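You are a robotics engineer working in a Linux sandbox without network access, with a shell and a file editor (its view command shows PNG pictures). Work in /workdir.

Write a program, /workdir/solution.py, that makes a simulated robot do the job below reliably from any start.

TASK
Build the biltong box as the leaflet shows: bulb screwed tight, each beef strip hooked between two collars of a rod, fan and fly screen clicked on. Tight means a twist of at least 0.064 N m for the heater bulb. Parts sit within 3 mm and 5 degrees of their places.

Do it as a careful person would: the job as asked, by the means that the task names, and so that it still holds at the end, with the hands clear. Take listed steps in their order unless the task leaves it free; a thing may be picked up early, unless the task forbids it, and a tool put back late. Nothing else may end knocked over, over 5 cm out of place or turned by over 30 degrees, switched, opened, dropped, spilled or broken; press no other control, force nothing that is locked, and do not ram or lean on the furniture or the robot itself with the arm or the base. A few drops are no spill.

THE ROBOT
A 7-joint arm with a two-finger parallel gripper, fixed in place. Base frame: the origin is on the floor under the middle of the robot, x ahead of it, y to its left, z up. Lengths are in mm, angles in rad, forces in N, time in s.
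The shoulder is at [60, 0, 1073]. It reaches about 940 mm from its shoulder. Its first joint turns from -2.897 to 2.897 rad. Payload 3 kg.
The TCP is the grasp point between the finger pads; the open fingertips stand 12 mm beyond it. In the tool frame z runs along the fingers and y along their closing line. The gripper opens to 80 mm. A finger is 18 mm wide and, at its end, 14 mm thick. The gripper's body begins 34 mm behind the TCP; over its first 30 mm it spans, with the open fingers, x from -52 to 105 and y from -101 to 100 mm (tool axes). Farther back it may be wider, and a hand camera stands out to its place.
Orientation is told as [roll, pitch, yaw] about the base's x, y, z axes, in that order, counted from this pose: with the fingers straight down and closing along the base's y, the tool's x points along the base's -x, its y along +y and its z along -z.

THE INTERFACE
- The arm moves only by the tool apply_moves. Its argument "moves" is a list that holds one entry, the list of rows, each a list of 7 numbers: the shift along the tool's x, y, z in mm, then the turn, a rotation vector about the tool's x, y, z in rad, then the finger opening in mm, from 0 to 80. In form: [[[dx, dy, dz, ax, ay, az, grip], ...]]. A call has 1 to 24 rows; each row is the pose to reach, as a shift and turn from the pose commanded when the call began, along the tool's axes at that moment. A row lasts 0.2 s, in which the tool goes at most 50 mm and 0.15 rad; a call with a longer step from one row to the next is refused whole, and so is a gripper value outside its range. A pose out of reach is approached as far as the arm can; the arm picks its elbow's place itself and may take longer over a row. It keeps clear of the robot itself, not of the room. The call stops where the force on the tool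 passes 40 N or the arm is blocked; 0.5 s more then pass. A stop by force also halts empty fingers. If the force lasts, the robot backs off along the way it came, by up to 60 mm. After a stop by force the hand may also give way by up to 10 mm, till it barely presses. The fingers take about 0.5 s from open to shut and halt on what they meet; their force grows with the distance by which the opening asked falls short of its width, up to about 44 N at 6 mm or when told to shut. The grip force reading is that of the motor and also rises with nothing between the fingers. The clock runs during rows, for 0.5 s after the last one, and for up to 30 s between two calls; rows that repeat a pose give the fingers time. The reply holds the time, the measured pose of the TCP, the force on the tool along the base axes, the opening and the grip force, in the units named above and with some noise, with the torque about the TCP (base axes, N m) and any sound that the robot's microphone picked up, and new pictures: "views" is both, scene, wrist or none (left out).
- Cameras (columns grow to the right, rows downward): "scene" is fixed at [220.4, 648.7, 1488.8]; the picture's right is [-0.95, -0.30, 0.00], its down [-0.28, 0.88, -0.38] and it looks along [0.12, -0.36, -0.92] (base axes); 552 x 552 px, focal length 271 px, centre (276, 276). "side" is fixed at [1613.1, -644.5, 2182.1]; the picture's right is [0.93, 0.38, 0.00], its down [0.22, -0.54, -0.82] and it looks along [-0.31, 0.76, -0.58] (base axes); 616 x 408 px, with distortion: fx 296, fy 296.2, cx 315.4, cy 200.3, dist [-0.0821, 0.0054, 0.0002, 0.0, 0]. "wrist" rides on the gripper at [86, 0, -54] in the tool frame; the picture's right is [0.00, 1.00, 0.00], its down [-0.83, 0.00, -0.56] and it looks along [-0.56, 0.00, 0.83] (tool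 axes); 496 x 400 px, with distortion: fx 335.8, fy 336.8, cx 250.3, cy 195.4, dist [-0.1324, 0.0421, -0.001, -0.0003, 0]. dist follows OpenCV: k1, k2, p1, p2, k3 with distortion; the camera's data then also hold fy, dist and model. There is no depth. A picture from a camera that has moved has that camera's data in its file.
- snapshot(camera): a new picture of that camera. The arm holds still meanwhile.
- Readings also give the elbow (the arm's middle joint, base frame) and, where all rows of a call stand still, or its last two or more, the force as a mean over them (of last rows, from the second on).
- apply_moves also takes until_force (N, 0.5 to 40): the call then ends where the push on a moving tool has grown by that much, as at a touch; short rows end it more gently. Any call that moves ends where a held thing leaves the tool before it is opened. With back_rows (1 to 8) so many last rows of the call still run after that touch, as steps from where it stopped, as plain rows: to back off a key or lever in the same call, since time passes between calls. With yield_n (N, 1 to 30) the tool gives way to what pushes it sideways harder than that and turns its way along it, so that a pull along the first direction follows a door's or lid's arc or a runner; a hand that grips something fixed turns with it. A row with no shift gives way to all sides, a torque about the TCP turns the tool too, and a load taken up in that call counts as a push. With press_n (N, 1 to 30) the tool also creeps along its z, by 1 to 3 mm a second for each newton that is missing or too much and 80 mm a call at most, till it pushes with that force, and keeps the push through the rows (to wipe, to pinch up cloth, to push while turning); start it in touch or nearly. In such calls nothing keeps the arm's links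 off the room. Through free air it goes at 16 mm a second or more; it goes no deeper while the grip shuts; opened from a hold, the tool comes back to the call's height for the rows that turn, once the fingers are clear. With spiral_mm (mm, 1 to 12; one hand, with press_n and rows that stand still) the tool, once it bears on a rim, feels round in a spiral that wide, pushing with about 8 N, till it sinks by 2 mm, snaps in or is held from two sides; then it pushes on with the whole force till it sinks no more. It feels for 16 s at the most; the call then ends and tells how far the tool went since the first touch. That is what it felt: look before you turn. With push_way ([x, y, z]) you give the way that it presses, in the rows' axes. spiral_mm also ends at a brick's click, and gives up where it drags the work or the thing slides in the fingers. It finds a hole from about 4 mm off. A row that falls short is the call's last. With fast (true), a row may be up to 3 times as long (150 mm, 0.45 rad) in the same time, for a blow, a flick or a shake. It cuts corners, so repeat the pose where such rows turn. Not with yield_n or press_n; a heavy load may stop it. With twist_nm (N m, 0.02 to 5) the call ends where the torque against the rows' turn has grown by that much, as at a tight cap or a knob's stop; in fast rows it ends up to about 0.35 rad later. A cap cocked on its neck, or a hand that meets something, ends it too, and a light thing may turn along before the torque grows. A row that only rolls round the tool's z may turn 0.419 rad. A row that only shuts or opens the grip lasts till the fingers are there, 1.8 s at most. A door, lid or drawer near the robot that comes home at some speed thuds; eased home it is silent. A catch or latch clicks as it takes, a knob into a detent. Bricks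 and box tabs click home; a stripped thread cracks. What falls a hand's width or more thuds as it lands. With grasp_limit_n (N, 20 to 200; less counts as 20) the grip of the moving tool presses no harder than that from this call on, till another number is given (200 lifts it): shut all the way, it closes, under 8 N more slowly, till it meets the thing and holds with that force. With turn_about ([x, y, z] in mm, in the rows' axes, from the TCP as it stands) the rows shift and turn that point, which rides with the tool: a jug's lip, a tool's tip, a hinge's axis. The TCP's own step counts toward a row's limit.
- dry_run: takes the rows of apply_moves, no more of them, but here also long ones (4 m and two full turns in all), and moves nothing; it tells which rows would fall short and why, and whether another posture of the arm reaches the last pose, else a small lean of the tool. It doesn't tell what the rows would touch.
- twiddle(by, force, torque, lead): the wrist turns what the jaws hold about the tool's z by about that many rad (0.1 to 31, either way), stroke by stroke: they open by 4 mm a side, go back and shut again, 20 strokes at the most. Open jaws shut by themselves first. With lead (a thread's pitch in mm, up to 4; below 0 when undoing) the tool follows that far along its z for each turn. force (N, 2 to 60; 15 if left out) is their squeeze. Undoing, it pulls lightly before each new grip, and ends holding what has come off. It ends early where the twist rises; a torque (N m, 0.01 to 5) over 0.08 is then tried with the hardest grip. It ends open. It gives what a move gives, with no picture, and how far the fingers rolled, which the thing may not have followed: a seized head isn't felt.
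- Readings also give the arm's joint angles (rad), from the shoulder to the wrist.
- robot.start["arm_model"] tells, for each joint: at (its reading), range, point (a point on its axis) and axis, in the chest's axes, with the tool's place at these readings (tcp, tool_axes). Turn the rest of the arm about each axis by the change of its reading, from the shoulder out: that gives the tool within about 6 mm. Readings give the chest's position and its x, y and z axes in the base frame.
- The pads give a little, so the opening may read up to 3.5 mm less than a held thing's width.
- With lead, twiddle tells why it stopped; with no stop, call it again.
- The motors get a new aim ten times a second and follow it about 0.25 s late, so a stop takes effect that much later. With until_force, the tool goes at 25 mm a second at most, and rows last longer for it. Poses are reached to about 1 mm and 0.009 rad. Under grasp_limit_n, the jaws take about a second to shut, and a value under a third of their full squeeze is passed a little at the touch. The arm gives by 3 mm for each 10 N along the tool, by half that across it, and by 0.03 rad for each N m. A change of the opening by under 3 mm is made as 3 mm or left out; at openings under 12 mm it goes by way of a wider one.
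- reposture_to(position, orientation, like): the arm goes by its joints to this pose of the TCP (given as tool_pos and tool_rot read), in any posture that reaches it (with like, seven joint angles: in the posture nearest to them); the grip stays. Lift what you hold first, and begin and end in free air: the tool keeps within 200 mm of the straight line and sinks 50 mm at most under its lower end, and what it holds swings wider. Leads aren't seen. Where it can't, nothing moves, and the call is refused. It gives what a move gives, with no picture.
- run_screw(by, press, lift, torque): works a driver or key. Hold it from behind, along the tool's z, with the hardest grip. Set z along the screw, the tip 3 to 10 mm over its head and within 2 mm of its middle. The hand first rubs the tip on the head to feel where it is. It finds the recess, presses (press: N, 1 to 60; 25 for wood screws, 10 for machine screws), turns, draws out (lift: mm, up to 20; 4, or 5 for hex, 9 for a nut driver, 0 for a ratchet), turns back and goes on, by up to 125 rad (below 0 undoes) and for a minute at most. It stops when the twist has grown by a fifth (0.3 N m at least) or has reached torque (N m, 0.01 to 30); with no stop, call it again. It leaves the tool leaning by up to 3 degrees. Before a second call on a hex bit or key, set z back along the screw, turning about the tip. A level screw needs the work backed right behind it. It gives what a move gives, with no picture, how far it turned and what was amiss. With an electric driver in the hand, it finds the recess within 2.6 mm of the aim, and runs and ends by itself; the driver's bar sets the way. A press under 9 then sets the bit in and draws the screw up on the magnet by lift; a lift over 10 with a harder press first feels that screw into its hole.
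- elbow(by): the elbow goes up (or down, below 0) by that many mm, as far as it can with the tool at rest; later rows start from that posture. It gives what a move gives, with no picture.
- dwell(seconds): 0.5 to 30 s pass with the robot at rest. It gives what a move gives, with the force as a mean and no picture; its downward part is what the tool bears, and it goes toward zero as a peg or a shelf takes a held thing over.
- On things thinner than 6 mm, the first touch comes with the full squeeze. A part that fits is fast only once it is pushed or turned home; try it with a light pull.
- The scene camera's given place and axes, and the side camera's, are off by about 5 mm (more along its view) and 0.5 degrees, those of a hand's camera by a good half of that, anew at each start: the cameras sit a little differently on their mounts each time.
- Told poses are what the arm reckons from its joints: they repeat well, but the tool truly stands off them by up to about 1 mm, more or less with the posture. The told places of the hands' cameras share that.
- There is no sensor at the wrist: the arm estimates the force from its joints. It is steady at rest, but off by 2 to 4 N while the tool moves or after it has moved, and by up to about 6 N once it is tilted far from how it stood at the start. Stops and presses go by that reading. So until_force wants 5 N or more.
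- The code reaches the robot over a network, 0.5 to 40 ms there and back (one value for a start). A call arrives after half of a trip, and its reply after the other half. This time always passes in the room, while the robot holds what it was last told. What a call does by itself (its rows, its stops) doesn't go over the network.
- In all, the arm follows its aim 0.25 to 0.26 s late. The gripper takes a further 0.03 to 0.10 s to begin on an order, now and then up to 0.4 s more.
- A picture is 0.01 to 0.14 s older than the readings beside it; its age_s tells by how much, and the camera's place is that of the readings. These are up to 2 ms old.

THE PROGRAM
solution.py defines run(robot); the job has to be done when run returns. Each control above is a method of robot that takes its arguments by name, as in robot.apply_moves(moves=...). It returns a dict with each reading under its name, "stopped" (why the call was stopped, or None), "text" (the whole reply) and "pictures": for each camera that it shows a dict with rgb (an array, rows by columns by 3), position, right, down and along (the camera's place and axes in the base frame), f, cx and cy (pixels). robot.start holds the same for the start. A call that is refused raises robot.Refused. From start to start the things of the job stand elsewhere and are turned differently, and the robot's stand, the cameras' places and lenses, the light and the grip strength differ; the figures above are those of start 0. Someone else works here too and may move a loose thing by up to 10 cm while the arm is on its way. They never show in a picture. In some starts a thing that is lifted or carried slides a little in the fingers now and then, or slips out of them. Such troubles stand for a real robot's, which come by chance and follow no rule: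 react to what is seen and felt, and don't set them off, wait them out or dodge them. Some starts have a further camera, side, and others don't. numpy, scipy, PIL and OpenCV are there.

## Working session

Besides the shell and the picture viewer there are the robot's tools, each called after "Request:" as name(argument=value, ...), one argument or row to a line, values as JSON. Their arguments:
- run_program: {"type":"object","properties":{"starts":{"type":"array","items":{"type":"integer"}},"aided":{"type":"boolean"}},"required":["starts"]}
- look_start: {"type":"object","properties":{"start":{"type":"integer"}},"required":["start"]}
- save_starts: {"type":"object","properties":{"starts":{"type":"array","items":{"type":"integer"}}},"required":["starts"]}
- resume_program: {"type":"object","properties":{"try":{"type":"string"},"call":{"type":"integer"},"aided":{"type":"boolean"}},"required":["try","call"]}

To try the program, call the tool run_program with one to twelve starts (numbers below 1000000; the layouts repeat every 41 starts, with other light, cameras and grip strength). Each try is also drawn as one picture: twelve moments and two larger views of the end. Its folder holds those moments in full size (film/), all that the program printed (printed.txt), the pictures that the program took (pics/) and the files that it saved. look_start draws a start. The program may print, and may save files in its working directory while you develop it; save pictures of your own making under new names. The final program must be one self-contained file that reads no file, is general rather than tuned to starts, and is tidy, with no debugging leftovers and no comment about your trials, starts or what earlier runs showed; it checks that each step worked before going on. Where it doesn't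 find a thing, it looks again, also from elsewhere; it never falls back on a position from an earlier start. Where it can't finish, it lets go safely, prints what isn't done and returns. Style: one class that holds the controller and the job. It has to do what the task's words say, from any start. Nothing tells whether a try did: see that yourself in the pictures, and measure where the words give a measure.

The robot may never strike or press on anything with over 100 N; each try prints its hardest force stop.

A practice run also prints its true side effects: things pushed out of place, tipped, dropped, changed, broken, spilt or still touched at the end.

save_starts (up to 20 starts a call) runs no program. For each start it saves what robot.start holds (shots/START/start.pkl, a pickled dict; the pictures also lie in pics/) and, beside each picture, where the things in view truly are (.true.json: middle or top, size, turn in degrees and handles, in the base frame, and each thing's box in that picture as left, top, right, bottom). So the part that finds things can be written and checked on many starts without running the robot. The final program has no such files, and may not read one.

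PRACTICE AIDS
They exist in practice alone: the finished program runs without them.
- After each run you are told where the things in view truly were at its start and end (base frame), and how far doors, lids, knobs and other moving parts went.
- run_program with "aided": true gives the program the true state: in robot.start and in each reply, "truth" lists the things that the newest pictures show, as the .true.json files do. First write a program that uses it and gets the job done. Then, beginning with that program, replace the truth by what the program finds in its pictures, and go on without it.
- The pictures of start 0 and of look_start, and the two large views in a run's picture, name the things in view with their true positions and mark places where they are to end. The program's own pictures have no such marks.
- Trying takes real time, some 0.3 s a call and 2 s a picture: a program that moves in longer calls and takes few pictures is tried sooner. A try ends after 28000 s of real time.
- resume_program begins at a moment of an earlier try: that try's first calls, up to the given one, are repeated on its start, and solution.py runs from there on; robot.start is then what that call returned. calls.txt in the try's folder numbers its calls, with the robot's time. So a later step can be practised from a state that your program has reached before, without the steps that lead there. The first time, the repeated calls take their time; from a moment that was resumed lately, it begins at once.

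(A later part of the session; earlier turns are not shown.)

```bash
cd /workdir; cat src/00_head.py src/10_geom.py src/20_models.py
```

```text
"""Builds the biltong box as its leaflet shows.

Every thing is found by matching a model of its edges to pictures of the wrist camera, which is
calibrated on the box frame first. Lengths are in mm, angles in rad; poses are 4 x 4 matrices.
"""
import contextlib
import itertools
import re
from functools import partial

import cv2
import numpy as np
from scipy.spatial.transform import Rotation

X, Y, Z = np.eye(3)
DEG = np.pi / 180
FINGERS_DOWN = np.diag([-1.0, 1.0, -1.0])

# The hand camera in the tool frame; the rows are the picture's right, down and along.
CAMERA_AT = np.array([86.5, 0.0, -54.0])
CAMERA_AXES = np.array([[0.0, 1.0, 0.0], [-0.8271, 0.0, -0.5621], [-0.5621, 0.0, 0.8271]])

# The arm: TCP to the wrist along the tool and across it, and the wrist's least and greatest distance from the shoulder.
WRIST_BACK, WRIST_ASIDE, FOLDED, STRETCH = 207.0, 88.0, 212.0, 714.0
# The variances with which it reaches a place and an orientation.
SCATTER = np.diag(np.repeat([0.5, 0.005], 3) ** 2)

# Weights of red, green and blue in which a thing stands out from what lies round it.
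BRIGHT, WHITE, WOOD = (0.3, 0.6, 0.1), (0.0, 0.3, 0.7), (0.7, 0.6, -0.3)
TEAL, SLATE = (-1.0, 0.7, 0.3), (-0.5, 0.0, 1.5)

ROD_HEIGHT = 17.6


class Trouble(Exception):
    """A step did not work out."""


def unit(v):
    return v / np.maximum(np.linalg.norm(v, axis=-1, keepdims=True), 1e-9)


def wrap(angle, period=2 * np.pi):
    return (angle + period / 2) % period - period / 2


def pose(at=(0, 0, 0), turn=(0, 0, 0)):
    """The pose with this place and this rotation vector or matrix."""
    result = np.eye(4)
    result[:3, :3] = turn if np.ndim(turn) == 2 else cv2.Rodrigues(np.array(turn, float))[0]
    result[:3, 3] = at
    return result


def shift(x=0.0, y=0.0, z=0.0):
    return pose((x, y, z))


def spin(axis, angle, about=(0, 0, 0)):
    """A turn about the line through a point."""
    return pose(about) @ pose(turn=np.multiply(axis, angle)) @ pose(np.negative(about))


def hand(at, yaw=0.0):
    """The tool pose with the fingers straight down; the camera looks along yaw."""
    return pose(at, Z * yaw) @ pose(turn=FINGERS_DOWN)


def inverse(p):
    return np.linalg.inv(p)


def carry(p, points):
    return np.asarray(points, float) @ p[:3, :3].T + p[:3, 3]


def rotvec(p):
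    return Rotation.from_matrix(p[:3, :3]).as_rotvec()


def yaw_of(p):
    return np.arctan2(p[1, 0], p[0, 0])


def apart(a, b):
    """The level distance between two poses."""
    return np.linalg.norm(a[:2, 3] - b[:2, 3])


def between(a, b, share):
    step = inverse(a) @ b
    return a @ pose(step[:3, 3] * share, rotvec(step) * share)


def edge(a, b, out, face, sign=0, rim=False, step=5.0, radius=0.0):
    """Samples of a straight edge of a face: place, outward direction, face normal, radius, sign, rim.

    The sign is 1 where the face is brighter than what lies beyond the edge and -1 where it is darker.
    A rim counts only where it is the thing's outline.
    """
    a, b = np.array(a, float), np.array(b, float)
    count = max(2, int(round(np.linalg.norm(b - a) / step)))
    places = a + np.outer((np.arange(count) + 0.5) / count, b - a)
    return np.c_[places, np.tile(np.r_[out, face, radius, sign, rim], (count, 1))]


def block(low, high, sign=0, step=5.0):
    """The outline of a box."""
    middle, half = np.add(low, high) / 2, np.subtract(high, low) / 2
    edges = []
    for (face, out, along), s, t in itertools.product(itertools.permutations((X, Y, Z)), (1, -1), (1, -1)):
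        centre = middle + half * (s * face + t * out)
        edges.append(edge(centre - half * along, centre + half * along, t * out, s * face, sign, True, step))
    return np.vstack(edges)


def ring(centre, radius, sign=0, hole=False, rim=False, face=Z, step=2.5):
    """The outer edge of a disc, or the edge of a hole."""
    count = max(10, int(2 * np.pi * radius / step))
    angles = np.arange(count) * 2 * np.pi / count
    out = np.outer(np.cos(angles), Y) + np.outer(np.sin(angles), np.cross(face, Y))
    return np.c_[np.add(centre, radius * out), -out if hole else out,
                 np.tile(np.r_[face, 0.0, sign, rim], (count, 1))]


def barrel(a, b, radius, sign=0, step=3.0):
    """The two sides that a cylinder shows from wherever it is seen."""
    axis = unit(np.subtract(b, a))
    return np.vstack([edge(a, b, axis, 0 * Z, sign, False, step, side * radius) for side in (1, -1)])


def cylinder(a, b, radius, sign=0):
    """The outline of a cylinder along x or z."""
    axis = unit(np.subtract(b, a))
    ends = np.vstack([ring(b, radius, sign, rim=True, face=axis), ring(a, radius, sign, rim=True, face=-axis)])
    return np.vstack([barrel(a, b, radius, sign), ends, ends[:, [0, 1, 2, 6, 7, 8, 3, 4, 5, 9, 10, 11]]])


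def moved(p, samples):
    turn = p[:3, :3].T
    return np.c_[carry(p, samples[:, :3]), samples[:, 3:6] @ turn, samples[:, 6:9] @ turn, samples[:, 9:]]


def mirrored(*edges, axes=(0, 1)):
    samples = np.vstack(edges)
    for axis in axes:
        samples = np.vstack([samples, moved(np.diag(1.0 - 2 * np.eye(4)[axis]), samples)])
    return samples


def plan_view(samples):
    """The samples of known sign that outline a thing from above."""
    samples = samples.copy()
    lying = (samples[:, 9] != 0) & (samples[:, 5] == 0)
    samples[lying, 3:6] = np.cross(samples[lying, 3:6], Z) * np.sign(samples[lying, 9:10])
    samples[lying, :3] += samples[lying, 3:6] * np.abs(samples[lying, 9:10])
    return samples[(lying | (samples[:, 8] > 0.999)) & (samples[:, 10] != 0)]


def model(*edges, colour=BRIGHT, period=np.pi, solids=()):
    """A thing's edges, those to search by, the turn after which it looks the same, and the boxes that hide edges."""
    edges = np.vstack(edges)
    return dict(edges=edges, key=plan_view(edges), colour=np.array(colour, np.float32), period=period,
                solids=np.array(solids, float).reshape(-1, 2, 3))



def only(samples, test):
    return samples[test(*samples[:, :3].T)]


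def frame_model():
    post = [only(block((88, 58, 24), (110, 80, 224), 1, 8),
                 lambda x, y, z: (z > 25) & ((z < 223) | (x > 109) | (y > 79)))]
    for s in (1, -1):
        x, y = 99 + 2.4 * s, 69 + 2.4 * s
        post += [edge((x, 58, 34), (x, 58, 224), -s * X, -Y, 1, step=12),
                 edge((88, y, 34), (88, y, 224), -s * Y, -X, 1, step=12),
                 edge((x, 59, 224), (x, 64, 224), -s * X, Z, 1, step=2),
                 edge((89, y, 224), (94, y, 224), -s * Y, Z, 1, step=2)]
    base = only(block((-110, -80, 4), (110, 80, 24), 1), lambda x, y, z: (z < 24) | (abs(x) < 87) | (abs(y) < 57))
    posts = [np.sort([(88 * s, 58 * t, 0), (110 * s, 80 * t, 224)], axis=0) for s in (1, -1) for t in (1, -1)]
    return model(mirrored(*post), base, ring((0, 0, 40), 13.2, 1, rim=True), ring((0, 0, 40), 7, 1, hole=True),
                 solids=posts)


def bulb_model():
    lower = ring((0, 0, 27.2), 12.5, 1, rim=True, face=-Z)
    return model(barrel((0, 0, 30), (0, 0, 44), 13.1, 1), ring((0, 0, 46.9), 12.4, 1, rim=True), lower,
                 lower[:, [0, 1, 2, 6, 7, 8, 3, 4, 5, 9, 10, 11]], colour=WHITE, period=0)


def plate_model():
    holes = mirrored(ring((68, 40, 3), 3.7, 1, hole=True))
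    return model(block((-83, -53, 0), (83, 53, 3), 1), holes, colour=WHITE,
                 solids=[(-3.3, -21, 3), (3.3, 21, 19)])


def rod_model():
    def part(start, end, radius, sign):
        return (barrel if sign > 0 else cylinder)((start, 0, ROD_HEIGHT), (end, 0, ROD_HEIGHT), radius, sign)

    return model(mirrored(part(0, 15, 5.85, 1), part(17, 31, 3.9, 1), part(38, 47, 3.9, 1), part(54, 101, 3.9, 1),
                          part(33, 35.7, 6.7, -1), part(49, 51.7, 6.7, -1), part(103.5, 111, 6.7, -1), axes=(0,)))


def lid_model():
    return model(block((-110, -80, 8), (110, 80, 18), 1), ring((0, 0, 28), 28.3, -1, rim=True),
                 ring((0, 0, 18), 28.3, -1), solids=[(-18, -18, 18), (18, 18, 28)])


def hook_model():
    profile = np.array([(0, y, z) for y, z in ((-8.6, 127), (-8.6, 121.3), (-5.6, 121.3), (-5.6, 125.7), (0, 129.7),
                                               (5.6, 125.7), (5.6, 110), (-1.5, 102), (-1.5, 97), (1.5, 97),
                                               (1.5, 99.5), (8.8, 108.5), (8.8, 127))])
    sides = []
    for (a, b), face in itertools.product(zip(profile, profile[1:]), (X, -X)):
        out = unit(np.cross(b - a, X))
        sides += [edge(a + 3 * face, b + 3 * face, out, face, 1, True, 1.5),
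                  edge(a + 3 * face, b + 3 * face, face, out, 1, True, 1.5)]
    return model(block((-3, -7, 132.7), (3, 7, 148), 1, 2), *sides, colour=WHITE, period=2 * np.pi,
                 solids=[(-3, -7, 130), (3, 7, 148), (-3, 5.6, 108), (3, 8.8, 130)])


def top_face(low, high, sign=1, step=5.0):
    edges = block(low, high, sign, step)
    edges[:, 11] = 0
    return edges[edges[:, 8] == 1]


def stand_model():
    upright = only(block((111, -11.7, 12), (120, 11.7, 132.6), 1), lambda x, y, z: (z > 40) & (z < 132))
    return model(top_face((-120, -39.5, 0), (120, 39.5, 12)), barrel((-110, 0, 125), (110, 0, 125), 4, 0, 8),
                 mirrored(upright, top_face((111, -11.7, 0), (120, 11.7, 132.6), step=2), axes=(0,)), colour=WOOD,
                 solids=[(111, -11.7, 12), (120, 11.7, 132.6), (-120, -11.7, 12), (-111, 11.7, 132.6)])


def panel_model(kind):
    if kind == "end":
        teeth = [block((start, -2, 211), (end, 2, 212), 1, 3) for start, end in ((7, 29), (43, 64.5))]
        sides = [edge((x, y, 176), (x, y, 207), way * X, y / 2 * Y, 0, True, 4)
                 for x, way in ((4.5, -1), (31.5, 1), (40.5, -1)) for y in (2, -2)]
        outline = only(block((-64.5, -2, 12), (64.5, 2, 212)), lambda x, y, z: (z > 50) & (z < 211))
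        return model(mirrored(only(np.vstack(teeth), lambda x, y, z: z == 212), *sides, axes=(0,)), outline)
    outline = only(block((-94.5, -2, 12), (94.5, 2, 212), 1), lambda x, y, z: (z > 20) & ((z < 205) | (abs(x) < 89)))
    return model(outline, colour=WHITE)


def rack_model(panels):
    """The rack with these panels in it."""
    bars = [((-50, y + start, 10), (50, y + end, 41)) for y in (-60, -20, 20, 60) for start, end in ((-12, -2.6), (2.6, 12))]
    key = np.vstack([top_face((-75, -85, 0), (75, 85, 10.4)), *(top_face(*bar) for bar in bars)])
    edges, solids = [key], bars
    for kind, slot, _ in panels:
        edges.append(moved(shift(y=slot) @ spin(X, 0.014), panel_model(kind)["edges"]))
        if kind != "clear":
            solids.append(carry(shift(y=slot), BULK[kind][0]) - [0 * Z, 36 * Z * (kind == "end")])
            key = only(key, lambda x, y, z: (y < slot + 50 * (z < 12)) | (z > 50))
        if kind == "white":
            sides = [edge((94.5, slot - 2, z), (94.5, slot - 1, z), X, Z, 1, step=0.2) for z in (110, 145, 180, 205)]
            key = np.vstack([key, mirrored(*sides, edge((0, slot, 212), (90, slot, 212), Y, Z, 1), axes=(0,))])
    return dict(model(*edges, period=2 * np.pi, solids=solids), key=key)


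def rack_bulk(panels):
    boxes = [((-75, -85, 0), (75, 85, 12)), ((-50, -72, 0), (50, 72, 41))]
    return boxes + [carry(shift(y=slot), BULK[kind][0]) + [-6 * Y, 6 * Y] for kind, slot, _ in panels]


SHAPES = dict(
    frame=frame_model(), bulb=bulb_model(), plate=plate_model(), rod=rod_model(), lid=lid_model(),
    hook=hook_model(), stand=stand_model(), end=panel_model("end"), white=panel_model("white"),
    clear=panel_model("clear"),
    fan=model(cylinder(0 * Z, 29.5 * Z, 24.1, 1), ring(29.5 * Z, 20.9, 1, hole=True), colour=SLATE, period=0),
    screen=model(cylinder(0 * Z, 13 * Z, 27.2, 1), colour=TEAL, period=0))

# The share of a thing's edges that must be seen for it to count as found.
ENOUGH = dict(frame=0.5, bulb=0.75, plate=0.65, rod=0.65, lid=0.6, hook=0.6, stand=0.45, end=0.55, white=0.55,
              clear=0.4, fan=0.6, screen=0.68, rack=0.35)

# The steps by which the edges of a thing nearly repeat.
PITCHES = dict(rod=16 * X, rack=40 * Y)

# The share that must be seen once it is built in.
SEATED = dict(bulb=0.6, plate=0.55, end=0.4, white=0.45, clear=0.4, rod=0.5, hook=0.35, lid=0.45, fan=0.5, screen=0.5)

# The room that things take up, as boxes (low corner, high corner) in their own frames.
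BULK = dict(
    frame=[((-110, -83, 0), (110, 80, 24)), *SHAPES["frame"]["solids"]],
    stand=[((-120, -40, 0), (120, 40, 12)), ((-120, -13, 0), (120, 13, 148))],
    cradle=[((-111, -50, 0), (111, 50, 25))], holder=[((-22, -22, 0), (22, 22, 17))],
    bulb=[((-13, -13, 0), (13, 13, 48))], plate=[((-83, -53, 0), (83, 53, 3)), ((-4, -21, 0), (4, 21, 19))],
    lid=[((-110, -80, 0), (110, 80, 18)), ((-28, -28, 0), (28, 28, 28))],
    fan=[((-24, -24, 0), (24, 24, 30))], screen=[((-27, -27, 0), (27, 27, 13))],
    end=[((-64.5, -2, 12), (64.5, 2, 212))], white=[((-94.5, -2, 12), (94.5, 2, 212))],
    clear=[((-94.5, -2, 12), (94.5, 2, 212))], rod=[((-111, -7, 11), (111, 7, 24))],
    hook=[((-3, -10, 100), (3, 10, 148)), ((-13, -6, 28), (13, 6, 105))])

# The things that the camera sees well enough in the fingers to tell whether they have slid.
WATCHED = ("bulb", "plate", "rod", "hook", "lid", "fan", "screen")


def skin(low, high, step=14.0):
    """Points all over the surface of a box."""
    axes = [np.linspace(a, b, int((b - a) / step) + 2) for a, b in zip(low, high)]
    grid = np.stack(np.meshgrid(*axes), axis=-1).reshape(-1, 3)
    return grid[np.any((grid == low) | (grid == high), axis=1)]


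# The hand without its fingers in the tool frame, and the wrist's housing with its axis along z.
HAND = np.vstack([skin((-20, -102, -64), (20, 102, -34)), skin((-32, -102, -126), (32, 102, -64)),
                  skin((-53, -35, -160), (-32, 35, -58)), skin((32, -46, -160), (46, 46, -90)),
                  skin((46, -46, -100), (108, 46, -44)), skin((46, -30, -160), (90, 30, -100))])
HOUSING = np.vstack([ring(along * Z, 50 if along < 120 else 38, step=14)[:, :3] for along in range(-56, 131, 15)])

# The height from which a thing is let down to its seat, where that is far.
ENTRIES = dict(end=205, white=205, clear=205, hook=130)
HOLDERS = dict(bulb="holder", rod="cradle", hook="stand", end="rack", white="rack", clear="rack")

# Each panel's kind, its slot in the rack and its side of the frame; where the rods and the strips go.
PANELS = [("end", -60, pose((99, 0, 12), Z * np.pi / 2)), ("end", -20, pose((-99, 0, 12), Z * np.pi / 2)),
          ("white", 60, shift(0, 69, 12)), ("clear", 20, shift(0, -69, 12))]
NEAR_SLOT = -60
ROD_SEATS = [shift(0, y, 191.7 - ROD_HEIGHT) for y in (36, 0, -36)]
STRIP_SEATS = [pose((x, y, 66.6), Z * np.pi) for y in (36, 0, -36) for x in (42.3, -42.3)]
PLATE_SEAT = shift(z=74.5)
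VENT_HEIGHTS = dict(fan=18.0, screen=38.0)
BULB_SEATS = [pose(27.7 * Z, Z * side * np.pi / 2) for side in (1, -1)]

# The way by which a hook comes off its bar, in its own frame.
UNHOOK = [shift(z=11.5), shift(y=15, z=11.5), shift(y=15, z=30)]


def either_way(seat):
    return [seat, seat @ spin(Z, np.pi)]


def round_grasps(height, most_lean=24):
    return [(0.6 * abs(lean), hand((height + 0.08 * abs(lean)) * Z, yaw * DEG) @ spin(Y, lean * DEG))
            for yaw in range(0, 360, 20) for lean in range(-most_lean, most_lean + 1, 8)]


def panel_grasps(kind):
    """Grasps along a panel's top edge, upright or leaning along it, with their costs; the best is deep and in the middle."""
    offsets = (0, 18, 52) if kind == "end" else (0, 35, 66, 82)
    spots = [(0, 194), *((offset, 203) for offset in offsets)]
    return [(0.25 * offset + 0.5 * lean + 0.4 * (height - 194),
             pose((side * offset, 0, height), Y * side * lean * DEG) @ hand(0 * Z, yaw))
            for (offset, height), lean, side, yaw in itertools.product(spots, range(0, 49, 8), (1, -1), (0, np.pi))
            if (side > 0 or offset or lean) and (lean <= 32 or offset == offsets[-1])]


GRASPS = dict(
    bulb=round_grasps(47), lid=round_grasps(31.5, 0), fan=round_grasps(25), screen=round_grasps(14),
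    end=panel_grasps("end"), white=panel_grasps("white"), clear=panel_grasps("clear"),
    plate=[(0.4 * abs(lean) + 0.3 * abs(offset), hand((0, offset, 17.5 + 0.08 * abs(lean)), yaw) @ spin(Y, lean * DEG))
           for offset in (0, 10, -10) for lean in range(-32, 33, 8) for yaw in (np.pi / 2, -np.pi / 2)],
    rod=[(0.3 * abs(roll) + 0.2 * abs(offset) + 0.6 * abs(lean),
          pose((offset, 0, ROD_HEIGHT), X * roll * DEG) @ hand(5 * Z, yaw) @ spin(Y, lean * DEG))
         for offset, lean, roll, yaw in itertools.product((0, 42, -42), range(-24, 25, 12), range(-24, 25, 6), (0, np.pi))
         if roll ** 2 + lean ** 2 < 750],
    hook=[(0.6 * abs(lean), hand((147 + 0.06 * abs(lean)) * Z, yaw) @ spin(Y, lean * DEG))
          for yaw in (0, np.pi) for lean in range(-24, 25, 8)])

# The opening with which the fingers come to a thing, and the thing's least and greatest width.
JAWS = dict(bulb=(44, 26, 26), plate=(22, 8, 8), end=(18, 6, 4), white=(18, 6, 4), clear=(18, 6, 4),
            rod=(20, 7.8, 13.4), hook=(24, 14, 14), lid=(72, 56.6, 56.6), fan=(66, 48.2, 48.2), screen=(72, 53.6, 53.6))

# The squeeze for things that the hardest grip would spoil.
SQUEEZES = dict(bulb=20, hook=25)

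# The strain at a thing's seat beyond which it is rather put down and taken anew.
REGRASP = 22.0
```

```bash
cd /workdir; cat src/30_arm.py src/40_eye.py
```

```text
class BiltongBox:
    """The controller and the job."""

    def __init__(self, robot):
        self.robot = robot
        self.reply = robot.start
        self.grip = 80.0
        self.resync()
        arm, chest = robot.start["arm_model"], np.array(robot.start["chest position"])
        self.joint_zero, self.joint_range = np.array(arm["at"]), np.array(arm["range"])
        self.joint_points, self.joint_axes = arm["point"] + chest, unit(np.array(arm["axis"]))
        self.tool_zero = pose(arm["tcp"] + chest, np.transpose(arm["tool_axes"]))
        self.shoulder = self.joint_points[1]
        self.table = 740.0
        self.camera_fix = np.zeros(6)
        self.ceiling = 250.0
        self.place, self.shapes, self.bulk = {}, dict(SHAPES), dict(BULK)
        self.panels = list(PANELS)
        self.stock_rack(self.panels)
        self.load, self.held = None, np.eye(4)
        self.origin = self.goal = None
        self.spare_rods, self.home = [], {}
        self.snaps = 0

    # ------------------------------------------------------------------ the arm

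    @property
    def tool(self):
        turn = Rotation.from_euler("xyz", self.reply["tool_rot"]).as_matrix()
        return pose(self.reply["tool_pos"], turn @ FINGERS_DOWN)

    @property
    def force(self):
        return np.array(self.reply["contact_force"])

    def azimuth(self, point):
        return np.arctan2(*(point[:3] - self.shoulder)[1::-1])

    def stretch(self, tools):
        """How far the wrist is from the shoulder at these tool poses."""
        tools = np.asarray(tools)
        along = tools[..., :3, 2]
        wrist = tools[..., :3, 3] - WRIST_BACK * along - self.shoulder
        height = np.sum(wrist * along, axis=-1)
        return np.hypot(height, np.sqrt(np.sum(wrist ** 2, axis=-1) - height ** 2) - WRIST_ASIDE)

    def twist(self, tool):
        """The hand's turn from the arm's plane, and its lean as a rotation vector."""
        axis = np.cross(-Z, tool[:3, 2])
        lean = unit(axis) * np.arctan2(np.linalg.norm(axis), -tool[2, 2])
        upright = pose(turn=-lean) @ tool @ pose(turn=FINGERS_DOWN)
        return wrap(yaw_of(upright) - self.azimuth(tool[:3, 3]) - 45 * DEG) + 45 * DEG, lean

    def links(self, joints):
        """A point on each joint's axis, the axes and the tool's pose at these joint angles."""
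        chain, points, axes = np.eye(4), [], []
        for point, axis, angle in zip(self.joint_points, self.joint_axes, joints - self.joint_zero):
            points.append(carry(chain, point))
            axes.append(chain[:3, :3] @ axis)
            chain = chain @ spin(axis, angle, point)
        return np.array(points), np.array(axes), chain @ self.tool_zero

    def joints_for(self, tool, joints=None):
        """Joint angles that reach a pose, near the given ones or else with the elbow up; or None."""
        if joints is None:
            joints = [self.azimuth(tool[:3, 3]), 0.3, 0.0, 1.6, 0.0, 1.2, -self.twist(tool)[0]]
        low, high = self.joint_range[:, 0] + 0.12, self.joint_range[:, 1] - 0.12
        low[3] = 0.55
        for _ in range(60):
            points, axes, now = self.links(np.array(joints))
            miss = np.r_[tool[:3, 3] - now[:3, 3], 200 * rotvec(tool @ inverse(now))]
            if np.linalg.norm(miss) < 0.5:
                return np.array(joints)
            slope = np.c_[np.cross(axes, now[:3, 3] - points), 200 * axes].T
            change = slope.T @ np.linalg.solve(slope @ slope.T + 50 * np.eye(6), miss)
            joints = np.clip(joints + change * min(1.0, 0.3 / np.abs(change).max()), low, high)
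        return None

    def reaches(self, *tools):
        return all(FOLDED <= self.stretch(t) <= STRETCH and abs(self.azimuth(t[:3, 3])) < 100 * DEG
                   and self.joints_for(t) is not None for t in tools)

    def line(self, start, end, step=45.0, turn=0.13):
        way = inverse(start) @ end
        count = int(max(np.linalg.norm(way[:3, 3]) / step, np.linalg.norm(rotvec(way)) / turn)) + 1
        return [between(start, end, (i + 1) / count) for i in range(count)]

    def resync(self):
        """Takes the measured pose for the commanded one."""
        self.aim, self.doubt = self.tool, 4 * SCATTER

    def track(self, aim):
        """Follows the commanded pose, which the arm does not tell, with a Kalman filter on the measured one."""
        lever = np.eye(6)
        lever[:3, 3:] = np.cross(np.eye(3), (aim - self.aim)[:3, 3]).T
        self.aim, self.doubt = aim, lever @ self.doubt @ lever.T + SCATTER * np.repeat([0.1, 0.005], 3)
        if np.linalg.norm(self.force) < 5 and not self.reply["stopped"]:
            gain = self.doubt @ np.linalg.inv(self.doubt + SCATTER)
            change = gain @ np.r_[(self.tool - aim)[:3, 3], rotvec(self.tool @ inverse(aim))]
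            self.aim = pose(change[:3]) @ spin(change[3:], 1.0, aim[:3, 3]) @ aim
            self.doubt = self.doubt - gain @ self.doubt

    def move(self, *tools, step=45.0, **options):
        """Goes in straight lines through these poses. False if the arm stopped before the last."""
        path = [self.aim]
        for tool in tools:
            path += self.line(path[-1], tool, step)
        for first in range(1, len(path), 21):
            batch = [self.aim] + self.line(self.aim, path[first], 49.0, 0.145) + path[first + 1:first + 21]
            steps = [inverse(self.aim) @ tool for tool in batch[1:]]
            rows = [[*map(float, np.r_[s[:3, 3], rotvec(s)]), float(self.grip)] for s in steps]
            self.reply = self.robot.apply_moves(moves=[rows], **options)
            self.note_reply()
            self.snaps += bool(re.search(r"heard:.*(snap|click)", self.reply["text"]))
            if self.load and ("left the tool" in (self.reply["stopped"] or "")
                              or self.reply["opening"] < JAWS[self.load][1] - 4):
                self.resync()
                raise Trouble(f"the {self.unload()} slipped out of the fingers")
            touch = re.search(r"row (\d+): the force on the tool changed", self.reply["stopped"] or "")
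            if touch:
                start, end = batch[int(touch[1]) - 1:int(touch[1]) + 1]
                way = (end - start)[:3, 3]
                self.track(between(start, end, np.clip((self.tool - start)[:3, 3] @ way / (way @ way + 1e-6), -1, 2)))
                return False
            miss = inverse(self.tool) @ batch[-1]
            give = 6 + 0.4 * np.linalg.norm(self.force)
            if self.reply["stopped"] or np.linalg.norm(miss[:3, 3]) > give or np.linalg.norm(rotvec(miss)) > 0.1:
                self.resync()
                return False
            self.track(batch[-1])
        return True

    def go(self, *tools, **options):
        if not self.move(*tools, **options):
            raise Trouble(f"the arm was held up: {self.reply['stopped'] or 'it fell short'}")

    def feel(self, tool, force=10.0, step=10.0):
        """Goes slowly to a pose. False if it touched something on the way."""
        return self.move(tool, step=step, until_force=force)

    def jaws(self, opening, **options):
        """Opens or shuts the fingers and tells the opening reached."""
        self.grip = opening
        self.move(self.aim, self.aim, **options)
        return self.reply["opening"]

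    def arc(self, start, end):
        """Poses from one to the other round the robot's stand, the hand turning as its joint allows."""
        ends = []
        for tool in (start, end):
            twist, lean = self.twist(tool)
            ends.append(np.r_[np.linalg.norm(tool[:2, 3] - self.shoulder[:2]), self.azimuth(tool[:3, 3]),
                              tool[2, 3], twist, lean])
        way = ends[1] - ends[0]
        length = np.linalg.norm([way[0], way[1] * max(ends[0][0], ends[1][0]), way[2]])
        count = int(max(length / 45, (abs(way[1] + way[3]) + np.linalg.norm(way[4:])) / 0.13)) + 1
        path = []
        for share in (np.arange(count) + 1) / count:
            radius, azimuth, height, twist, *lean = ends[0] + way * share
            at = [*(self.shoulder[:2] + radius * np.array([np.cos(azimuth), np.sin(azimuth)])), height]
            path.append(pose(at, lean) @ hand(0 * Z, azimuth + twist))
        return path

    def within_reach(self, tool):
        """The pose, moved toward the robot or away from it as far as the arm needs."""
        inward = unit((self.shoulder - tool[:3, 3]) * [1, 1, 0])
        for _ in range(200):
            stretch = self.stretch(tool)
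            if FOLDED <= stretch <= STRETCH:
                break
            tool = pose(2 * inward * np.sign(stretch - FOLDED)) @ tool
        return tool

    def raised(self, tool):
        """The pose, lifted till the hand and its load are above everything on the table."""
        points = [HAND[::5], [(0, -54, 12), (0, 54, 12)]]
        points += [carry(self.held, skin(*box, 500)) for box in self.bulk.get(self.load, [])]
        lowest = carry(tool, np.vstack(points))[:, 2].min()
        return self.within_reach(shift(z=max(0.0, self.table + self.ceiling - lowest)) @ tool)

    def right_elbow(self):
        """Brings the elbow back over the line from shoulder to wrist if it has swung aside."""
        wrist = self.links(np.array(self.reply["joint angles"]))[0][5]
        if abs((self.reply["elbow"] - self.shoulder) @ unit(np.cross(Z, wrist - self.shoulder))) > 25:
            azimuth = self.azimuth(wrist)
            self.travel(hand(self.polar(azimuth, 600, 400), azimuth))
            self.trace("ELBOW", self.reply["joint angles"])
            with contextlib.suppress(self.robot.Refused):
                self.reply = self.robot.reposture_to(position=self.reply["tool_pos"], orientation=self.reply["tool_rot"],
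                                                     like=self.joints_for(self.aim).tolist())
            self.resync()

    def travel(self, tool):
        """Rises till it is clear of everything, crosses over and comes down."""
        up, over = self.raised(self.aim), self.raised(tool)
        path = self.line(self.aim, up) + [self.raised(p) for p in self.arc(up, over)] + self.line(over, tool)
        self.go(*map(self.within_reach, path[:-1]), tool)
    # ------------------------------------------------------------------ the camera

    def picture(self):
        """Takes a picture with the hand camera; the fingers and what they hold are masked out."""
        self.move(self.aim, self.aim)
        view = self.view_of(self.robot.snapshot(camera="wrist")["pictures"]["wrist"], self.reply["opening"])
        if self.load in WATCHED:
            self.measure_load(view)
        for low, high in self.bulk.get(self.load, []):
            self.blind(view, carry(view["tool"] @ self.held, skin(np.subtract(low, 1.5), np.add(high, 1.5), 25)))
        return view

    def measure_load(self, view):
        """Notes how the held thing has slid in the fingers, if the picture clearly shows that it has."""
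        shape = dict(self.shapes[self.load], edges=self.shapes[self.load]["edges"] * (np.arange(12) != 10))

        def match(held, free, reach):
            return self.fit(shape, view["tool"] @ held, [view], free, reach, pivot=inverse(held))

        kept = match(self.held, (0.3, 0.5, 0.3, 0, 0.006, 0), 3)[1]
        where, share = max((match(self.held @ shift(z=-drop), (1.5, 0.5, 1.5, 0, 0.05, 0), 6) for drop in range(-2, 15, 2)),
                           key=lambda pair: pair[1])
        self.trace("held", self.load, kept, share, *(inverse(view["tool"]) @ where - self.held)[[2, 0], 3])
        if share > max(0.45, kept + 0.15):
            self.held = inverse(view["tool"]) @ where

    def view_of(self, shot, opening):
        left, _, right = np.linalg.svd(np.array([shot["right"], shot["down"], shot["along"]]).T)
        view = dict(rgb=shot["rgb"].astype(np.float32), told=pose(shot["position"], left @ right),
                    focal=np.array([shot["f"], shot.get("fy", shot["f"])]),
                    centre=np.array([shot["cx"], shot["cy"]]), dist=np.array(shot.get("dist", np.zeros(5))))
        view["tool"] = view["told"] @ inverse(pose(CAMERA_AT, CAMERA_AXES.T))
        view["free"] = np.ones(view["rgb"].shape[:2], np.uint8)
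        for side in (1, -1):
            corners = [(x, side * (opening / 2 + y), z) for x in (-13, 13)
                       for y, z in ((-3, 15), (17, 15), (-3, -16), (34, -16))]
            self.blind(view, carry(view["tool"], corners))
        return view

    def blind(self, view, corners):
        """Marks what a convex body with these corners hides in a picture."""
        pixels = self.project(view, corners, np.zeros(6), everywhere=True)
        cv2.fillConvexPoly(view["free"], cv2.convexHull(np.clip(pixels, -3000, 3000).astype(np.int32)), 0)

    def eye(self, view, fix=None):
        fix = self.camera_fix if fix is None else fix
        return view["told"] @ pose(fix[:3], fix[3:] / 300)

    def project(self, view, points, fix=None, everywhere=False):
        """The pixels of these points; those far outside the picture come out as NaN."""
        local = carry(inverse(self.eye(view, fix)), points)
        flat = local[..., :2] / np.maximum(local[..., 2:], 1.0)
        square = np.sum(flat ** 2, axis=-1, keepdims=True)
        if not everywhere:
            flat = np.where(square < 1.4, flat, np.nan)
        k1, k2, p1, p2 = view["dist"][:4]
        square = np.minimum(square, 1.4)
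        x, y = flat[..., :1], flat[..., 1:]
        skew = np.concatenate([2 * p1 * x * y + p2 * (square + 2 * x * x),
                               2 * p2 * x * y + p1 * (square + 2 * y * y)], axis=-1)
        return (flat * (1 + k1 * square + k2 * square ** 2) + skew) * view["focal"] + view["centre"]

    def sample(self, image, pixels, mode=cv2.INTER_LINEAR):
        grid = np.nan_to_num(pixels, nan=-9.0).astype(np.float32)
        flat = grid if grid.ndim == 3 else grid.reshape(1, -1, 2)
        values = cv2.remap(image, flat, None, mode, borderMode=cv2.BORDER_CONSTANT, borderValue=0)
        return values.reshape(grid.shape[:-1] + image.shape[2:])

    def viewpoint(self, target, distance, heading, slope):
        """A reachable tool pose from which the camera looks at a point, down by about that slope."""
        level = np.array([np.cos(heading), np.sin(heading), 0.0])
        at = target - distance * (np.cos(slope) * level - np.sin(slope) * Z)
        radial = unit((target - self.shoulder) * [1, 1, 0])
        sense = -1.0 if np.linalg.norm(target[:2] - self.shoulder[:2]) > 480 else 1.0
        past = spin(X, -20 * DEG * (self.load == "plate"))
        for _ in range(40):
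            along = unit(target - at)
            down = unit(np.cross(along, np.cross(Z, level)))
            tool = pose(at, np.c_[np.cross(down, along), down, along]) @ past @ inverse(pose(CAMERA_AT, CAMERA_AXES.T))
            if self.raised(tool)[2, 3] > tool[2, 3]:
                at = at + 10 * Z
            elif self.reaches(tool):
                return tool
            else:
                at = at + 12 * sense * radial
        return None

    def look(self, target, distance, heading, slope=60 * DEG):
        """A list with one picture of a point, or an empty one if no such view can be reached."""
        tool = self.viewpoint(np.array(target, float), distance, heading, slope)
        if tool is None:
            return []
        self.travel(tool)
        return [self.picture()]

    # ------------------------------------------------------------------ matching models to pictures

    def visible_edges(self, shape, where, view):
        """The model's samples that a picture shows: places and outward steps in its frame, and signs."""
        edges = shape["edges"]
        eye = carry(inverse(where), self.eye(view)[:3, 3])
        points, out, faces, radius, signs = edges[:, :3], edges[:, 3:6], edges[:, 6:9], edges[:, 9:10], edges[:, 10]
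        sight = unit(eye - points)
        aside = unit(np.cross(out, sight))
        along = np.where(radius != 0, out, np.cross(faces, out))
        out = np.where(radius != 0, aside * np.sign(radius), out)
        points = points + aside * radius
        seen = (radius[:, 0] != 0) | (np.sum(faces * sight, axis=1) > 0.08)
        seen &= (edges[:, 11] == 0) | (np.sum(out * sight, axis=1) < 0.02)
        seen &= np.abs(np.sum(along * sight, axis=1)) < 0.97
        with np.errstate(divide="ignore", invalid="ignore"):
            for low, high in shape["solids"]:
                near, far = (low + 0.3 - points) / sight, (high - 0.3 - points) / sight
                enter, leave = np.minimum(near, far).max(axis=1), np.maximum(near, far).min(axis=1)
                seen &= ~((enter < leave) & (leave > 0))
        pixels = self.project(view, carry(where, points))
        size = np.array(view["free"].shape[::-1])
        seen &= np.all((pixels > 4) & (pixels < size - 5), axis=1)
        seen &= self.sample(view["free"], pixels, cv2.INTER_NEAREST) > 0
        return points[seen], out[seen], along[seen], signs[seen]

    def match_edges(self, shape, where, view, reach):
        """For each visible sample the nearest clear edge in the picture, within reach pixels."""
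        points, out, along, signs = self.visible_edges(shape, where, view)
        if len(points) == 0:
            return None
        pixels, ahead, beyond = (self.project(view, carry(where, points + d)) for d in (0, 0.1 * along, 0.1 * out))
        tangent = unit(ahead - pixels)
        normal = tangent[:, ::-1] * [1, -1]
        normal *= np.sign(np.sum(normal * (beyond - pixels), axis=1, keepdims=True))
        offsets = np.arange(-np.ceil(reach) - 1.5, np.ceil(reach) + 1.6, 0.5)
        line = pixels[:, None] + offsets[:, None] * normal[:, None]
        profile = sum(self.sample(view["rgb"], line + s * tangent[:, None], cv2.INTER_CUBIC) for s in (-1, 0, 1)) / 3
        level = (profile[:, :-3] + profile[:, 3:]).mean(axis=2) / 2
        drop = (profile[:, :-3] + profile[:, 1:-2] - profile[:, 2:-1] - profile[:, 3:]) / 2
        offsets = offsets[:-3] + 0.75
        strength = np.where(signs[:, None] == 0, np.sqrt(np.mean(drop ** 2, axis=2)),
                            signs[:, None] * (drop @ shape["colour"]))
        before, peak, after = strength[:, :-2], strength[:, 1:-1], strength[:, 2:]
        contrast = peak / (level[:, 1:-1] + 40)
        worth = np.where((peak >= before) & (peak > after) & (contrast > 0.045), np.sqrt(np.abs(contrast)), 0)
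        worth = worth * np.exp(-0.5 * (offsets[1:-1] / reach) ** 2)
        rows, best = np.arange(len(points)), worth.argmax(axis=1)
        before, peak, after = before[rows, best], peak[rows, best], after[rows, best]
        offset = offsets[1:-1][best] + 0.25 * (before - after) / np.minimum(before - 2 * peak + after, -1e-6)
        weight = np.where(worth[rows, best] > 0, np.minimum(contrast[rows, best] / 0.2, 1.0), 0.0)
        offset = np.where(weight > 0, offset, 0.0)
        scale = view["focal"][0] / np.linalg.norm(carry(where, points) - view["told"][:3, 3], axis=1)
        return dict(view=view, points=points, normal=normal, weight=weight, slack=np.maximum(0.9, 0.7 * scale),
                    goal=np.sum(pixels * normal, axis=1) + offset)

    def fit(self, shape, where, views, free=(30, 30, 0.5, 0, 0, 0.5), reach=6.0, calibrate=False, pivot=np.eye(4)):
        """Moves a model onto its edges in the pictures.

        free tells how far it may be expected to shift along and turn about the axes of the pivot,
        a frame of its own.
        Returns its pose and the share of its visible edges that were found.
        """
        spread = np.r_[free, np.array([2.0, 2.0, 3.0, 2.0, 2.0, 2.0]) * calibrate]
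        active = np.flatnonzero(spread)
        state = np.zeros(12)

        def posed(s):
            return where @ pivot @ pose(s[:3], s[3:6]) @ inverse(pivot)

        def misses(s, matches):
            p, fix = posed(s), self.camera_fix + s[6:]
            return np.nan_to_num(np.concatenate([
                np.sum(self.project(m["view"], carry(p, m["points"]), fix) * m["normal"], axis=1) - m["goal"]
                for m in matches]), nan=99.0)

        for width in np.r_[np.geomspace(reach, 1.5, 5), 1.5]:
            matches = [m for m in (self.match_edges(shape, posed(state), view, width) for view in views) if m]
            if not matches:
                return where, 0.0
            trust = np.concatenate([m["weight"] for m in matches])
            for _ in range(2):
                miss = misses(state, matches)
                slope = np.array([(misses(state + 1e-3 * spread * np.eye(12)[i], matches) - miss) / 1e-3
                                  for i in active]).T
                weight = trust / (1 + (miss / (0.35 * width)) ** 2) ** 2
                prior = np.r_[state[:6], self.camera_fix][active] / spread[active]
                state[active] -= spread[active] * np.linalg.solve(
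                    slope.T * weight @ slope + np.eye(len(active)), slope.T @ (weight * miss) + prior)
                self.camera_fix = self.camera_fix + state[6:]
                state[6:] = 0
        found = (np.abs(misses(state, matches)) < np.concatenate([m["slack"] for m in matches])) & (trust > 0)
        return posed(state), found.sum() / max(len(found), min(120, 0.2 * len(shape["edges"])))

    def candidates(self, shape, views, centre, radius, cell):
        """The poses round a point, and at its height, at which the model's key edges match best."""
        edges = shape["key"]
        border = int(np.abs(np.hypot(edges[:, 0], edges[:, 1])).max() / cell) + 2
        size = 2 * int(radius / cell) + 1
        axis = (np.arange(size + 2 * border) - size // 2 - border) * cell
        floor = np.stack(np.meshgrid(axis + centre[0], axis + centre[1], [centre[2]]), axis=-1)[:, :, 0]
        layers = []
        for height in np.unique(edges[:, 2]):
            field, cover = np.zeros(floor.shape[:2] + (2,), np.float32), np.zeros(floor.shape[:2], np.float32)
            for view in views:
                pixels = self.project(view, floor + height * Z)
                seen = cv2.erode(self.sample(view["free"], pixels, cv2.INTER_NEAREST), np.ones((5, 5), np.uint8))
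                flat = cv2.GaussianBlur(self.sample(view["rgb"] @ shape["colour"], pixels), (0, 0), 0.6)
                rise = np.dstack([cv2.Sobel(flat, cv2.CV_32F, 1, 0), cv2.Sobel(flat, cv2.CV_32F, 0, 1)])
                field += rise * (seen / (np.linalg.norm(rise, axis=2) + 60))[..., None]
                cover += seen
            field = cv2.GaussianBlur(field / (cover + 0.3)[..., None], (0, 0), 0.7)
            layer = edges[edges[:, 2] == height]
            layers.append((field[..., 0].copy(), field[..., 1].copy(), layer[::len(edges) // 150 + 1]))
        best, best_yaw = np.full((size, size), -np.inf, np.float32), np.zeros((size, size))
        for angle in np.arange(0, shape["period"] + 1e-6, 1.5 / border):
            turn, score = pose(turn=Z * angle), np.zeros((size, size), np.float32)
            for rise_x, rise_y, layer in layers:
                cells = np.round(carry(turn, layer[:, :3])[:, :2] / cell).astype(int) + border
                for (i, j), (u, v, _) in zip(cells, -layer[:, 10:11] * carry(turn, layer[:, 3:6])):
                    score = cv2.scaleAdd(rise_x[j:j + size, i:i + size], u, score)
                    score = cv2.scaleAdd(rise_y[j:j + size, i:i + size], v, score)
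            best_yaw[score > best] = angle
            best = np.maximum(best, score)
        found = []
        for _ in range(8):
            j, i = np.unravel_index(best.argmax(), best.shape)
            found.append(pose(floor[j + border, i + border], Z * best_yaw[j, i]))
            cv2.circle(best, (int(i), int(j)), 5, -1e9, -1)
        return found
```

```bash
cd /workdir; cat src/45_room.py src/50_find.py
```

```text
    # ------------------------------------------------------------------ keeping clear

    def gap(self, points, without=()):
        """How near these points come to the things on the table, up to 30 mm."""
        least, points = 30.0, points[points[:, 2] < self.table + self.ceiling + 10]
        for name in self.place.keys() - set(without):
            boxes, local = np.array(self.bulk[name]), (points - self.place[name][:3, 3]) @ self.place[name][:3, :3]
            for axis in range(3):
                low, high = boxes[:, 0, axis].min() - 30, boxes[:, 1, axis].max() + 30
                local = local[(local[:, axis] > low) & (local[:, axis] < high)]
            if len(local):
                beyond = np.maximum(boxes[:, :1] - local, local - boxes[:, 1:])
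                gaps = np.linalg.norm(np.maximum(beyond, 0), axis=2) + np.minimum(beyond.max(axis=2), 0)
                least = min(least, gaps.min())
        return least

    def clearance(self, tool, opening, without=()):
        """How far the hand and the wrist stay from other things at a pose."""
        fingers = [(x, side * (opening / 2 + y), z) for x in (-9.5, 9.5) for side in (1, -1)
                   for y, z in ((0, 12), (14, 12), (15, 0), (16, -10), (20, -17), (24, -24), (28, -30))]
        body = carry(tool, HAND)
        room = min(self.gap(body), body[:, 2].min() - self.table, self.gap(carry(tool, fingers), without))
        if room < 0 or carry(tool, -WRIST_BACK * Z)[2] - 160 * np.hypot(*tool[:2, 2]) > self.table + 310:
            return room
        joints = self.joints_for(tool)
        if joints is None:
            return -np.inf
        points, axes, _ = self.links(joints)
        housing = carry(pose(points[5], np.c_[axes[4], np.cross(axes[5], axes[4]), axes[5]]), HOUSING)
        outer = housing[::3][(housing[::3] - points[5]) @ axes[5] > 40]
        return min(room, self.gap(np.vstack([housing, outer - 40 * axes[4], outer - 80 * axes[4]])) - 5)

    def strain(self, tool, opening, without=(), rise=0.0):
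        """How cramped and twisted the arm is at a pose; inf where it won't do or can't rise from there."""
        stretches = self.stretch([tool + shift(z=height) - np.eye(4) for height in (0, rise, 50, 100, 150, 200)])
        if stretches[:2].max() > STRETCH or stretches.min() < FOLDED:
            return np.inf
        twist = self.twist(tool)[0]
        room = self.clearance(tool, opening, without) if -2.25 < twist < 3.82 else 0.0
        if room <= 1:
            return np.inf
        return max(0.0, 20 - room) ** 2 / 12 + 1.5 * abs(twist) + 12 * (not -1.9 < twist < 3.4)

    def cheapest(self, options, strain):
        """Of the (cost, pose) options the one with the least sum of cost and strain, and that sum."""
        least, best = np.inf, None
        for cost, option in sorted(options, key=lambda pair: pair[0]):
            if cost < least and cost + (extra := strain(option)) < least:
                least, best = cost + extra, option
        return least, best

    def best_grasp(self, name, where, grasps, opening, without=()):
        return self.cheapest(grasps, lambda g: self.strain(where @ g, opening, (name, HOLDERS.get(name), *without), 33))

    def best_seat(self, name, seats, grasp, opening):
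        frame = self.place["frame"]
        return self.cheapest([(0.0, seat) for seat in seats],
                             lambda seat: self.strain(frame @ seat @ grasp, opening, (), ENTRIES.get(name, 0)))

    def seated(self, name, seats, opening):
        """A thing's grasps with the strain at its seat added to their costs; held off its middle, it could tip there."""
        return [(cost + 0.02 * grasp[0, 3] ** 2 + self.best_seat(name, seats, grasp, opening)[0], grasp)
                for cost, grasp in GRASPS[name]]

    def choose(self, name, where, grasps, opening, without=()):
        cost, grasp = self.best_grasp(name, where, grasps, opening, without)
        if grasp is None:
            raise Trouble(f"there is no room to take hold of the {name}")
        self.trace("chose", name, cost, grasp)
        return grasp

    def footprint(self, name, *poses):
        """Points on the foot of a thing at these poses."""
        foot = np.vstack([skin(low, np.minimum(high, [np.inf, np.inf, 30])) for low, high in self.bulk[name]])
        return np.vstack([carry(where, foot) for where in poses])

    def span(self, name, where):
        """How near to the robot and how far from it the foot of a thing is at a pose."""
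        corners = carry(where, skin(*self.bulk[name][0], 40))
        distances = np.linalg.norm(corners[:, :2] - self.shoulder[:2], axis=1)
        return distances.min(), distances.max()

    def plan_shove(self, name, trouble, through=(), turns=range(-24, 25, 4)):
        """The least trouble that a thing gives near its first place, and its pose for that; None if it may stay."""
        start, foot, without = self.place[name], self.footprint(name, np.eye(4)), (name, "rod", *through)
        if name not in self.home or apart(self.home[name], start) > 55:
            self.home[name] = start
        margin = min(4.0, self.gap(carry(start, foot), without)) - 0.1

        limit = max(690.0, self.span(name, self.home[name])[1] + 15)

        def cost(goal):
            self.place[name] = goal
            way = (carry(between(start, goal, share), foot) for share in (1.0, 0.6, 0.3))
            if goal is not start and (self.span(name, goal)[1] > limit
                                      or any(self.gap(points, without) < margin for points in way)):
                return np.inf
            return trouble(goal)

        options, steps = [(0.0, start)], np.linspace(-42, 42, 9 if name in ("frame", "rack") else 5)
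        for x, y, turn in itertools.product([0.0] if name == "cradle" else steps, steps, turns):
            goal = self.home[name] @ pose((x, y, 0), Z * turn * DEG)
            if np.hypot(x, y) <= 42:
                options.append((12 + 0.3 * apart(goal, start) + 0.4 * abs(yaw_of(inverse(start) @ goal)) / DEG, goal))
        least, best = self.cheapest(options, cost)
        self.place[name] = start
        self.trace("shove", name, least, None if best is None else inverse(start) @ best)
        return least, None if best is start else best

    def drag(self, name, goal):
        """Slides a holder to a pose by the part of it that is in the fingers."""
        handle = inverse(self.place[name]) @ self.aim
        try:
            self.move(*(where @ handle for where in self.line(self.place[name], goal, 4.0, 0.02)), until_force=25)
        finally:
            self.st("shoved")
            self.place[name] = self.aim @ inverse(handle)

    def shove(self, name, goal, part, where):
        """Slides a thing over the table to a pose, by a part that is where."""
        start, opening = self.place[name], JAWS[part][0]
        self.place[name] = goal
        grasps = [(cost + self.strain(goal @ inverse(start) @ where @ grasp, opening, (name,)), grasp)
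                  for cost, grasp in GRASPS[part]]
        self.place[name] = start
        handle = where @ self.choose(part, where, grasps, opening, (name,))
        self.grip = opening
        self.travel(self.hover(handle, 135 if name == "frame" else 33))
        if self.feel(handle, 12):
            self.jaws(0, grasp_limit_n=SQUEEZES.get(part, 200))
            self.drag(name, goal)
            self.jaws(opening)
        self.go(self.within_reach(self.aim @ shift(z=-45)), step=15)


    # ------------------------------------------------------------------ finding things

    def polar(self, azimuth, radius, height=0.0):
        return np.r_[self.shoulder[:2] + radius * np.array([np.cos(azimuth), np.sin(azimuth)]), self.table + height]

    def distance(self, where):
        return np.linalg.norm(where[:2, 3] - self.shoulder[:2])

    def refit(self, name, where, views, free=None, reach=8.0):
        """A thing's pose near where it was thought to be, and the share of its edges that were seen."""
        shape = self.shapes[name]
        free = free or (30, 30, 0, 0, 0, 0.5 * (shape["period"] > 0))
        guesses = [where] + [where @ pose(side * PITCHES[name]) for side in (1, -1) if name in PITCHES]
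        found, share = max((self.fit(shape, guess, views, free, reach) for guess in guesses), key=lambda pair: pair[1])
        if reach > 4 or share > ENOUGH[name] - 0.2: self.trace(name, share, found)
        return found, share

    def spot(self, name, views, centre, radius, heights=(0,), free=None):
        """All poses round a point at which the pictures show a thing of this kind, the best first."""
        fits = [self.refit(name, guess, views, free, 8 if free else 4) for height in heights
                for guess in self.candidates(self.shapes[name], views, np.r_[centre[:2], self.table + height], radius,
                                             5 if name == "frame" else 2.5)]
        found = []
        for where, share in sorted(fits, key=lambda pair: -pair[1]):
            socket = name == "bulb" and apart(where, self.place["frame"]) < 10 and where[2, 3] < self.table + 10
            if share >= ENOUGH[name] and not socket and all(apart(where, other) > 20 for other in found):
                found.append(where)
        return found

    def find_frame(self):
        """Sweeps the table for the frame and calibrates the camera on it. Gives the far and the close pictures."""
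        first, views = self.azimuth(self.tool[:3, 3]), []
        for turn, radius in ((0, 600), (30, 600), (-30, 600), (60, 600), (-60, 600), (0, 760), (0, 430), (-95, 600)):
            azimuth = np.clip(first + turn * DEG, -85 * DEG, 85 * DEG)
            views += self.look(self.polar(azimuth, radius), 660, azimuth, 68 * DEG)
            found = self.spot("frame", views[-2:], self.polar(azimuth, radius), 480)
            if found:
                break
        else:
            raise Trouble("the frame was not found")
        where, close = found[0], []
        middle = carry(where, 112 * Z)
        for heading, distance, slope in ((0, 400, 50), (0, 360, 80), (85, 360, 72), (170, 380, 75), (-80, 360, 72),
                                         (-40, 380, 55)):
            close += self.look(middle, distance, self.azimuth(middle) + heading * DEG, slope * DEG)
        where = self.refit("frame", where, close)[0]
        for _ in range(2):
            where, share = self.fit(self.shapes["frame"], where, close, (30, 30, 0.3, 0, 0, 0.5), 5, calibrate=True)
        self.trace("calibrated", share, self.camera_fix, where)
        if share < 0.75:
            self.camera_fix = np.zeros(6)
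            raise Trouble("the camera could not be calibrated on the frame")
        self.place["frame"] = where
        return views, close

    def redness(self, where, views):
        """How clearly the pictures show the red switch where a frame with this pose would have it."""
        patch = carry(where, [(x, -83, z) for x in (64, 67, 70, 73, 76) for z in (9, 12, 15)])
        best = 0.0
        for view in views:
            if carry(inverse(where), view["told"][:3, 3])[1] < -100:
                red, green, _ = np.median(self.sample(view["rgb"], self.project(view, patch)), axis=0)
                best = max(best, (red - green) / (red + green + 30))
        return best

    def face_front(self, views):
        """Turns the frame's pose so that its -y side is the one with the switch."""
        both = either_way(self.place["frame"])
        for side in sorted(both, key=lambda p: self.redness(p, views)):
            reds = [self.redness(p, views) for p in both]
            if max(reds) > 0.55 and 0.1 < min(reds) < max(reds) - 0.2:
                break
            views = views + self.look(carry(side, (70, -83, 10)), 330, yaw_of(side) + 90 * DEG, 60 * DEG)
        reds = [self.redness(p, views) for p in both]
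        self.trace("red", np.array(reds))
        if max(reds) < max(0.4, min(reds) + 0.1):
            raise Trouble("the front of the frame was not found")
        self.place["frame"] = both[int(np.argmax(reds))]

    def overview(self, shift_by=0.0):
        """Pictures of the table round the frame."""
        frame, views = self.place["frame"], []
        for turn, farther in ((-32, -20), (-18, -110), (0, -130), (30, -40), (20, 120)):
            azimuth = min(self.azimuth(frame[:3, 3]) + (turn + shift_by) * DEG, 88 * DEG)
            views += self.look(self.polar(azimuth, self.distance(frame) + farther, 40), 470, azimuth, 66 * DEG)
        return views

    def note(self, name, found):
        """Keeps the place of a thing, and that of its holder."""
        where = found[0]
        if name in self.place and self.shapes[name]["period"] == np.pi:
            where = max(either_way(where), key=lambda p: p[:3, 0] @ self.place[name][:3, 0])
        elif name == "stand":
            where = max(either_way(where), key=lambda p: self.distance(p @ shift(x=1)))
        if name == "bulb":
            self.place.setdefault("holder", where)
        if name == "rod" and (len(found) > len(self.spare_rods) or "cradle" not in self.place):
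            cradle = self.place["cradle"] = pose(np.mean(found, axis=0)[:3, 3], where[:3, :3])
            where, *others = sorted(found, key=lambda rod: -apart(rod, self.place["frame"]))
            self.spare_rods = [inverse(cradle) @ rod for rod in others]
        self.place[name] = where

    def survey(self):
        """Finds the frame and all the parts."""
        far, close = self.find_frame()
        self.face_front(far + close)
        views = far + self.overview()
        names = ("bulb", "plate", "rack", "rod", "stand", "lid", "fan", "screen")
        for name in names:
            found = self.spot(name, views, self.place["frame"][:3, 3], 480)
            if found:
                self.note(name, found)
        for name in names:
            if name not in self.place:
                self.search(name)

    def search(self, name):
        """Looks for a thing round its last place, where it may also lie on something, then all over the table."""
        last, views = self.place.get(name), []
        flat = [0.0] + [6.7 - ROD_HEIGHT] * (name == "rod")
        for turns in [(-25, 30), (80, -75)] * (last is not None):
            middle, raised = carry(last, np.mean(self.bulk[name][-1], axis=0)), last[2, 3] - self.table
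            for turn in turns:
                views += self.look(middle, 400, self.azimuth(middle) + turn * DEG, 70 * DEG)
            found = self.spot(name, views, middle, 170, flat + [raised] * bool(raised > 5))
            if not found and name in WATCHED:
                found = self.spot(name, views, middle, 170, (0, 12, 26, 50, 78), (30, 30, 12, 0.15, 0.15, 0.3))
            if found:
                return self.note(name, found)
        for turn in (0, 14, -14):
            found = self.spot(name, self.overview(turn), self.place["frame"][:3, 3], 520, flat)
            if found:
                return self.note(name, found)
        raise Trouble(f"the {name} was not found")

    def confirm(self, name):
        """Takes a picture to check a thing's place. False if it had to be corrected by much."""
        where = self.place[name]
        seen, share = self.refit(name, where, [self.picture()])
        if share < ENOUGH[name]:
            self.search(name)
            return False
        self.place[name] = seen
        return apart(seen, where) < 6

    def locate(self, name, heading, back=60.0, height=330.0):
        """Looks down on a thing with the hand upright, and gives its pose."""
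        for attempt in range(4):
            self.travel(self.raised(hand(carry(self.place[name], (height + 25 * attempt) * Z), heading) @ shift(x=back)))
            if self.confirm(name):
                return self.place[name]
        raise Trouble(f"the {name} could not be located")
```

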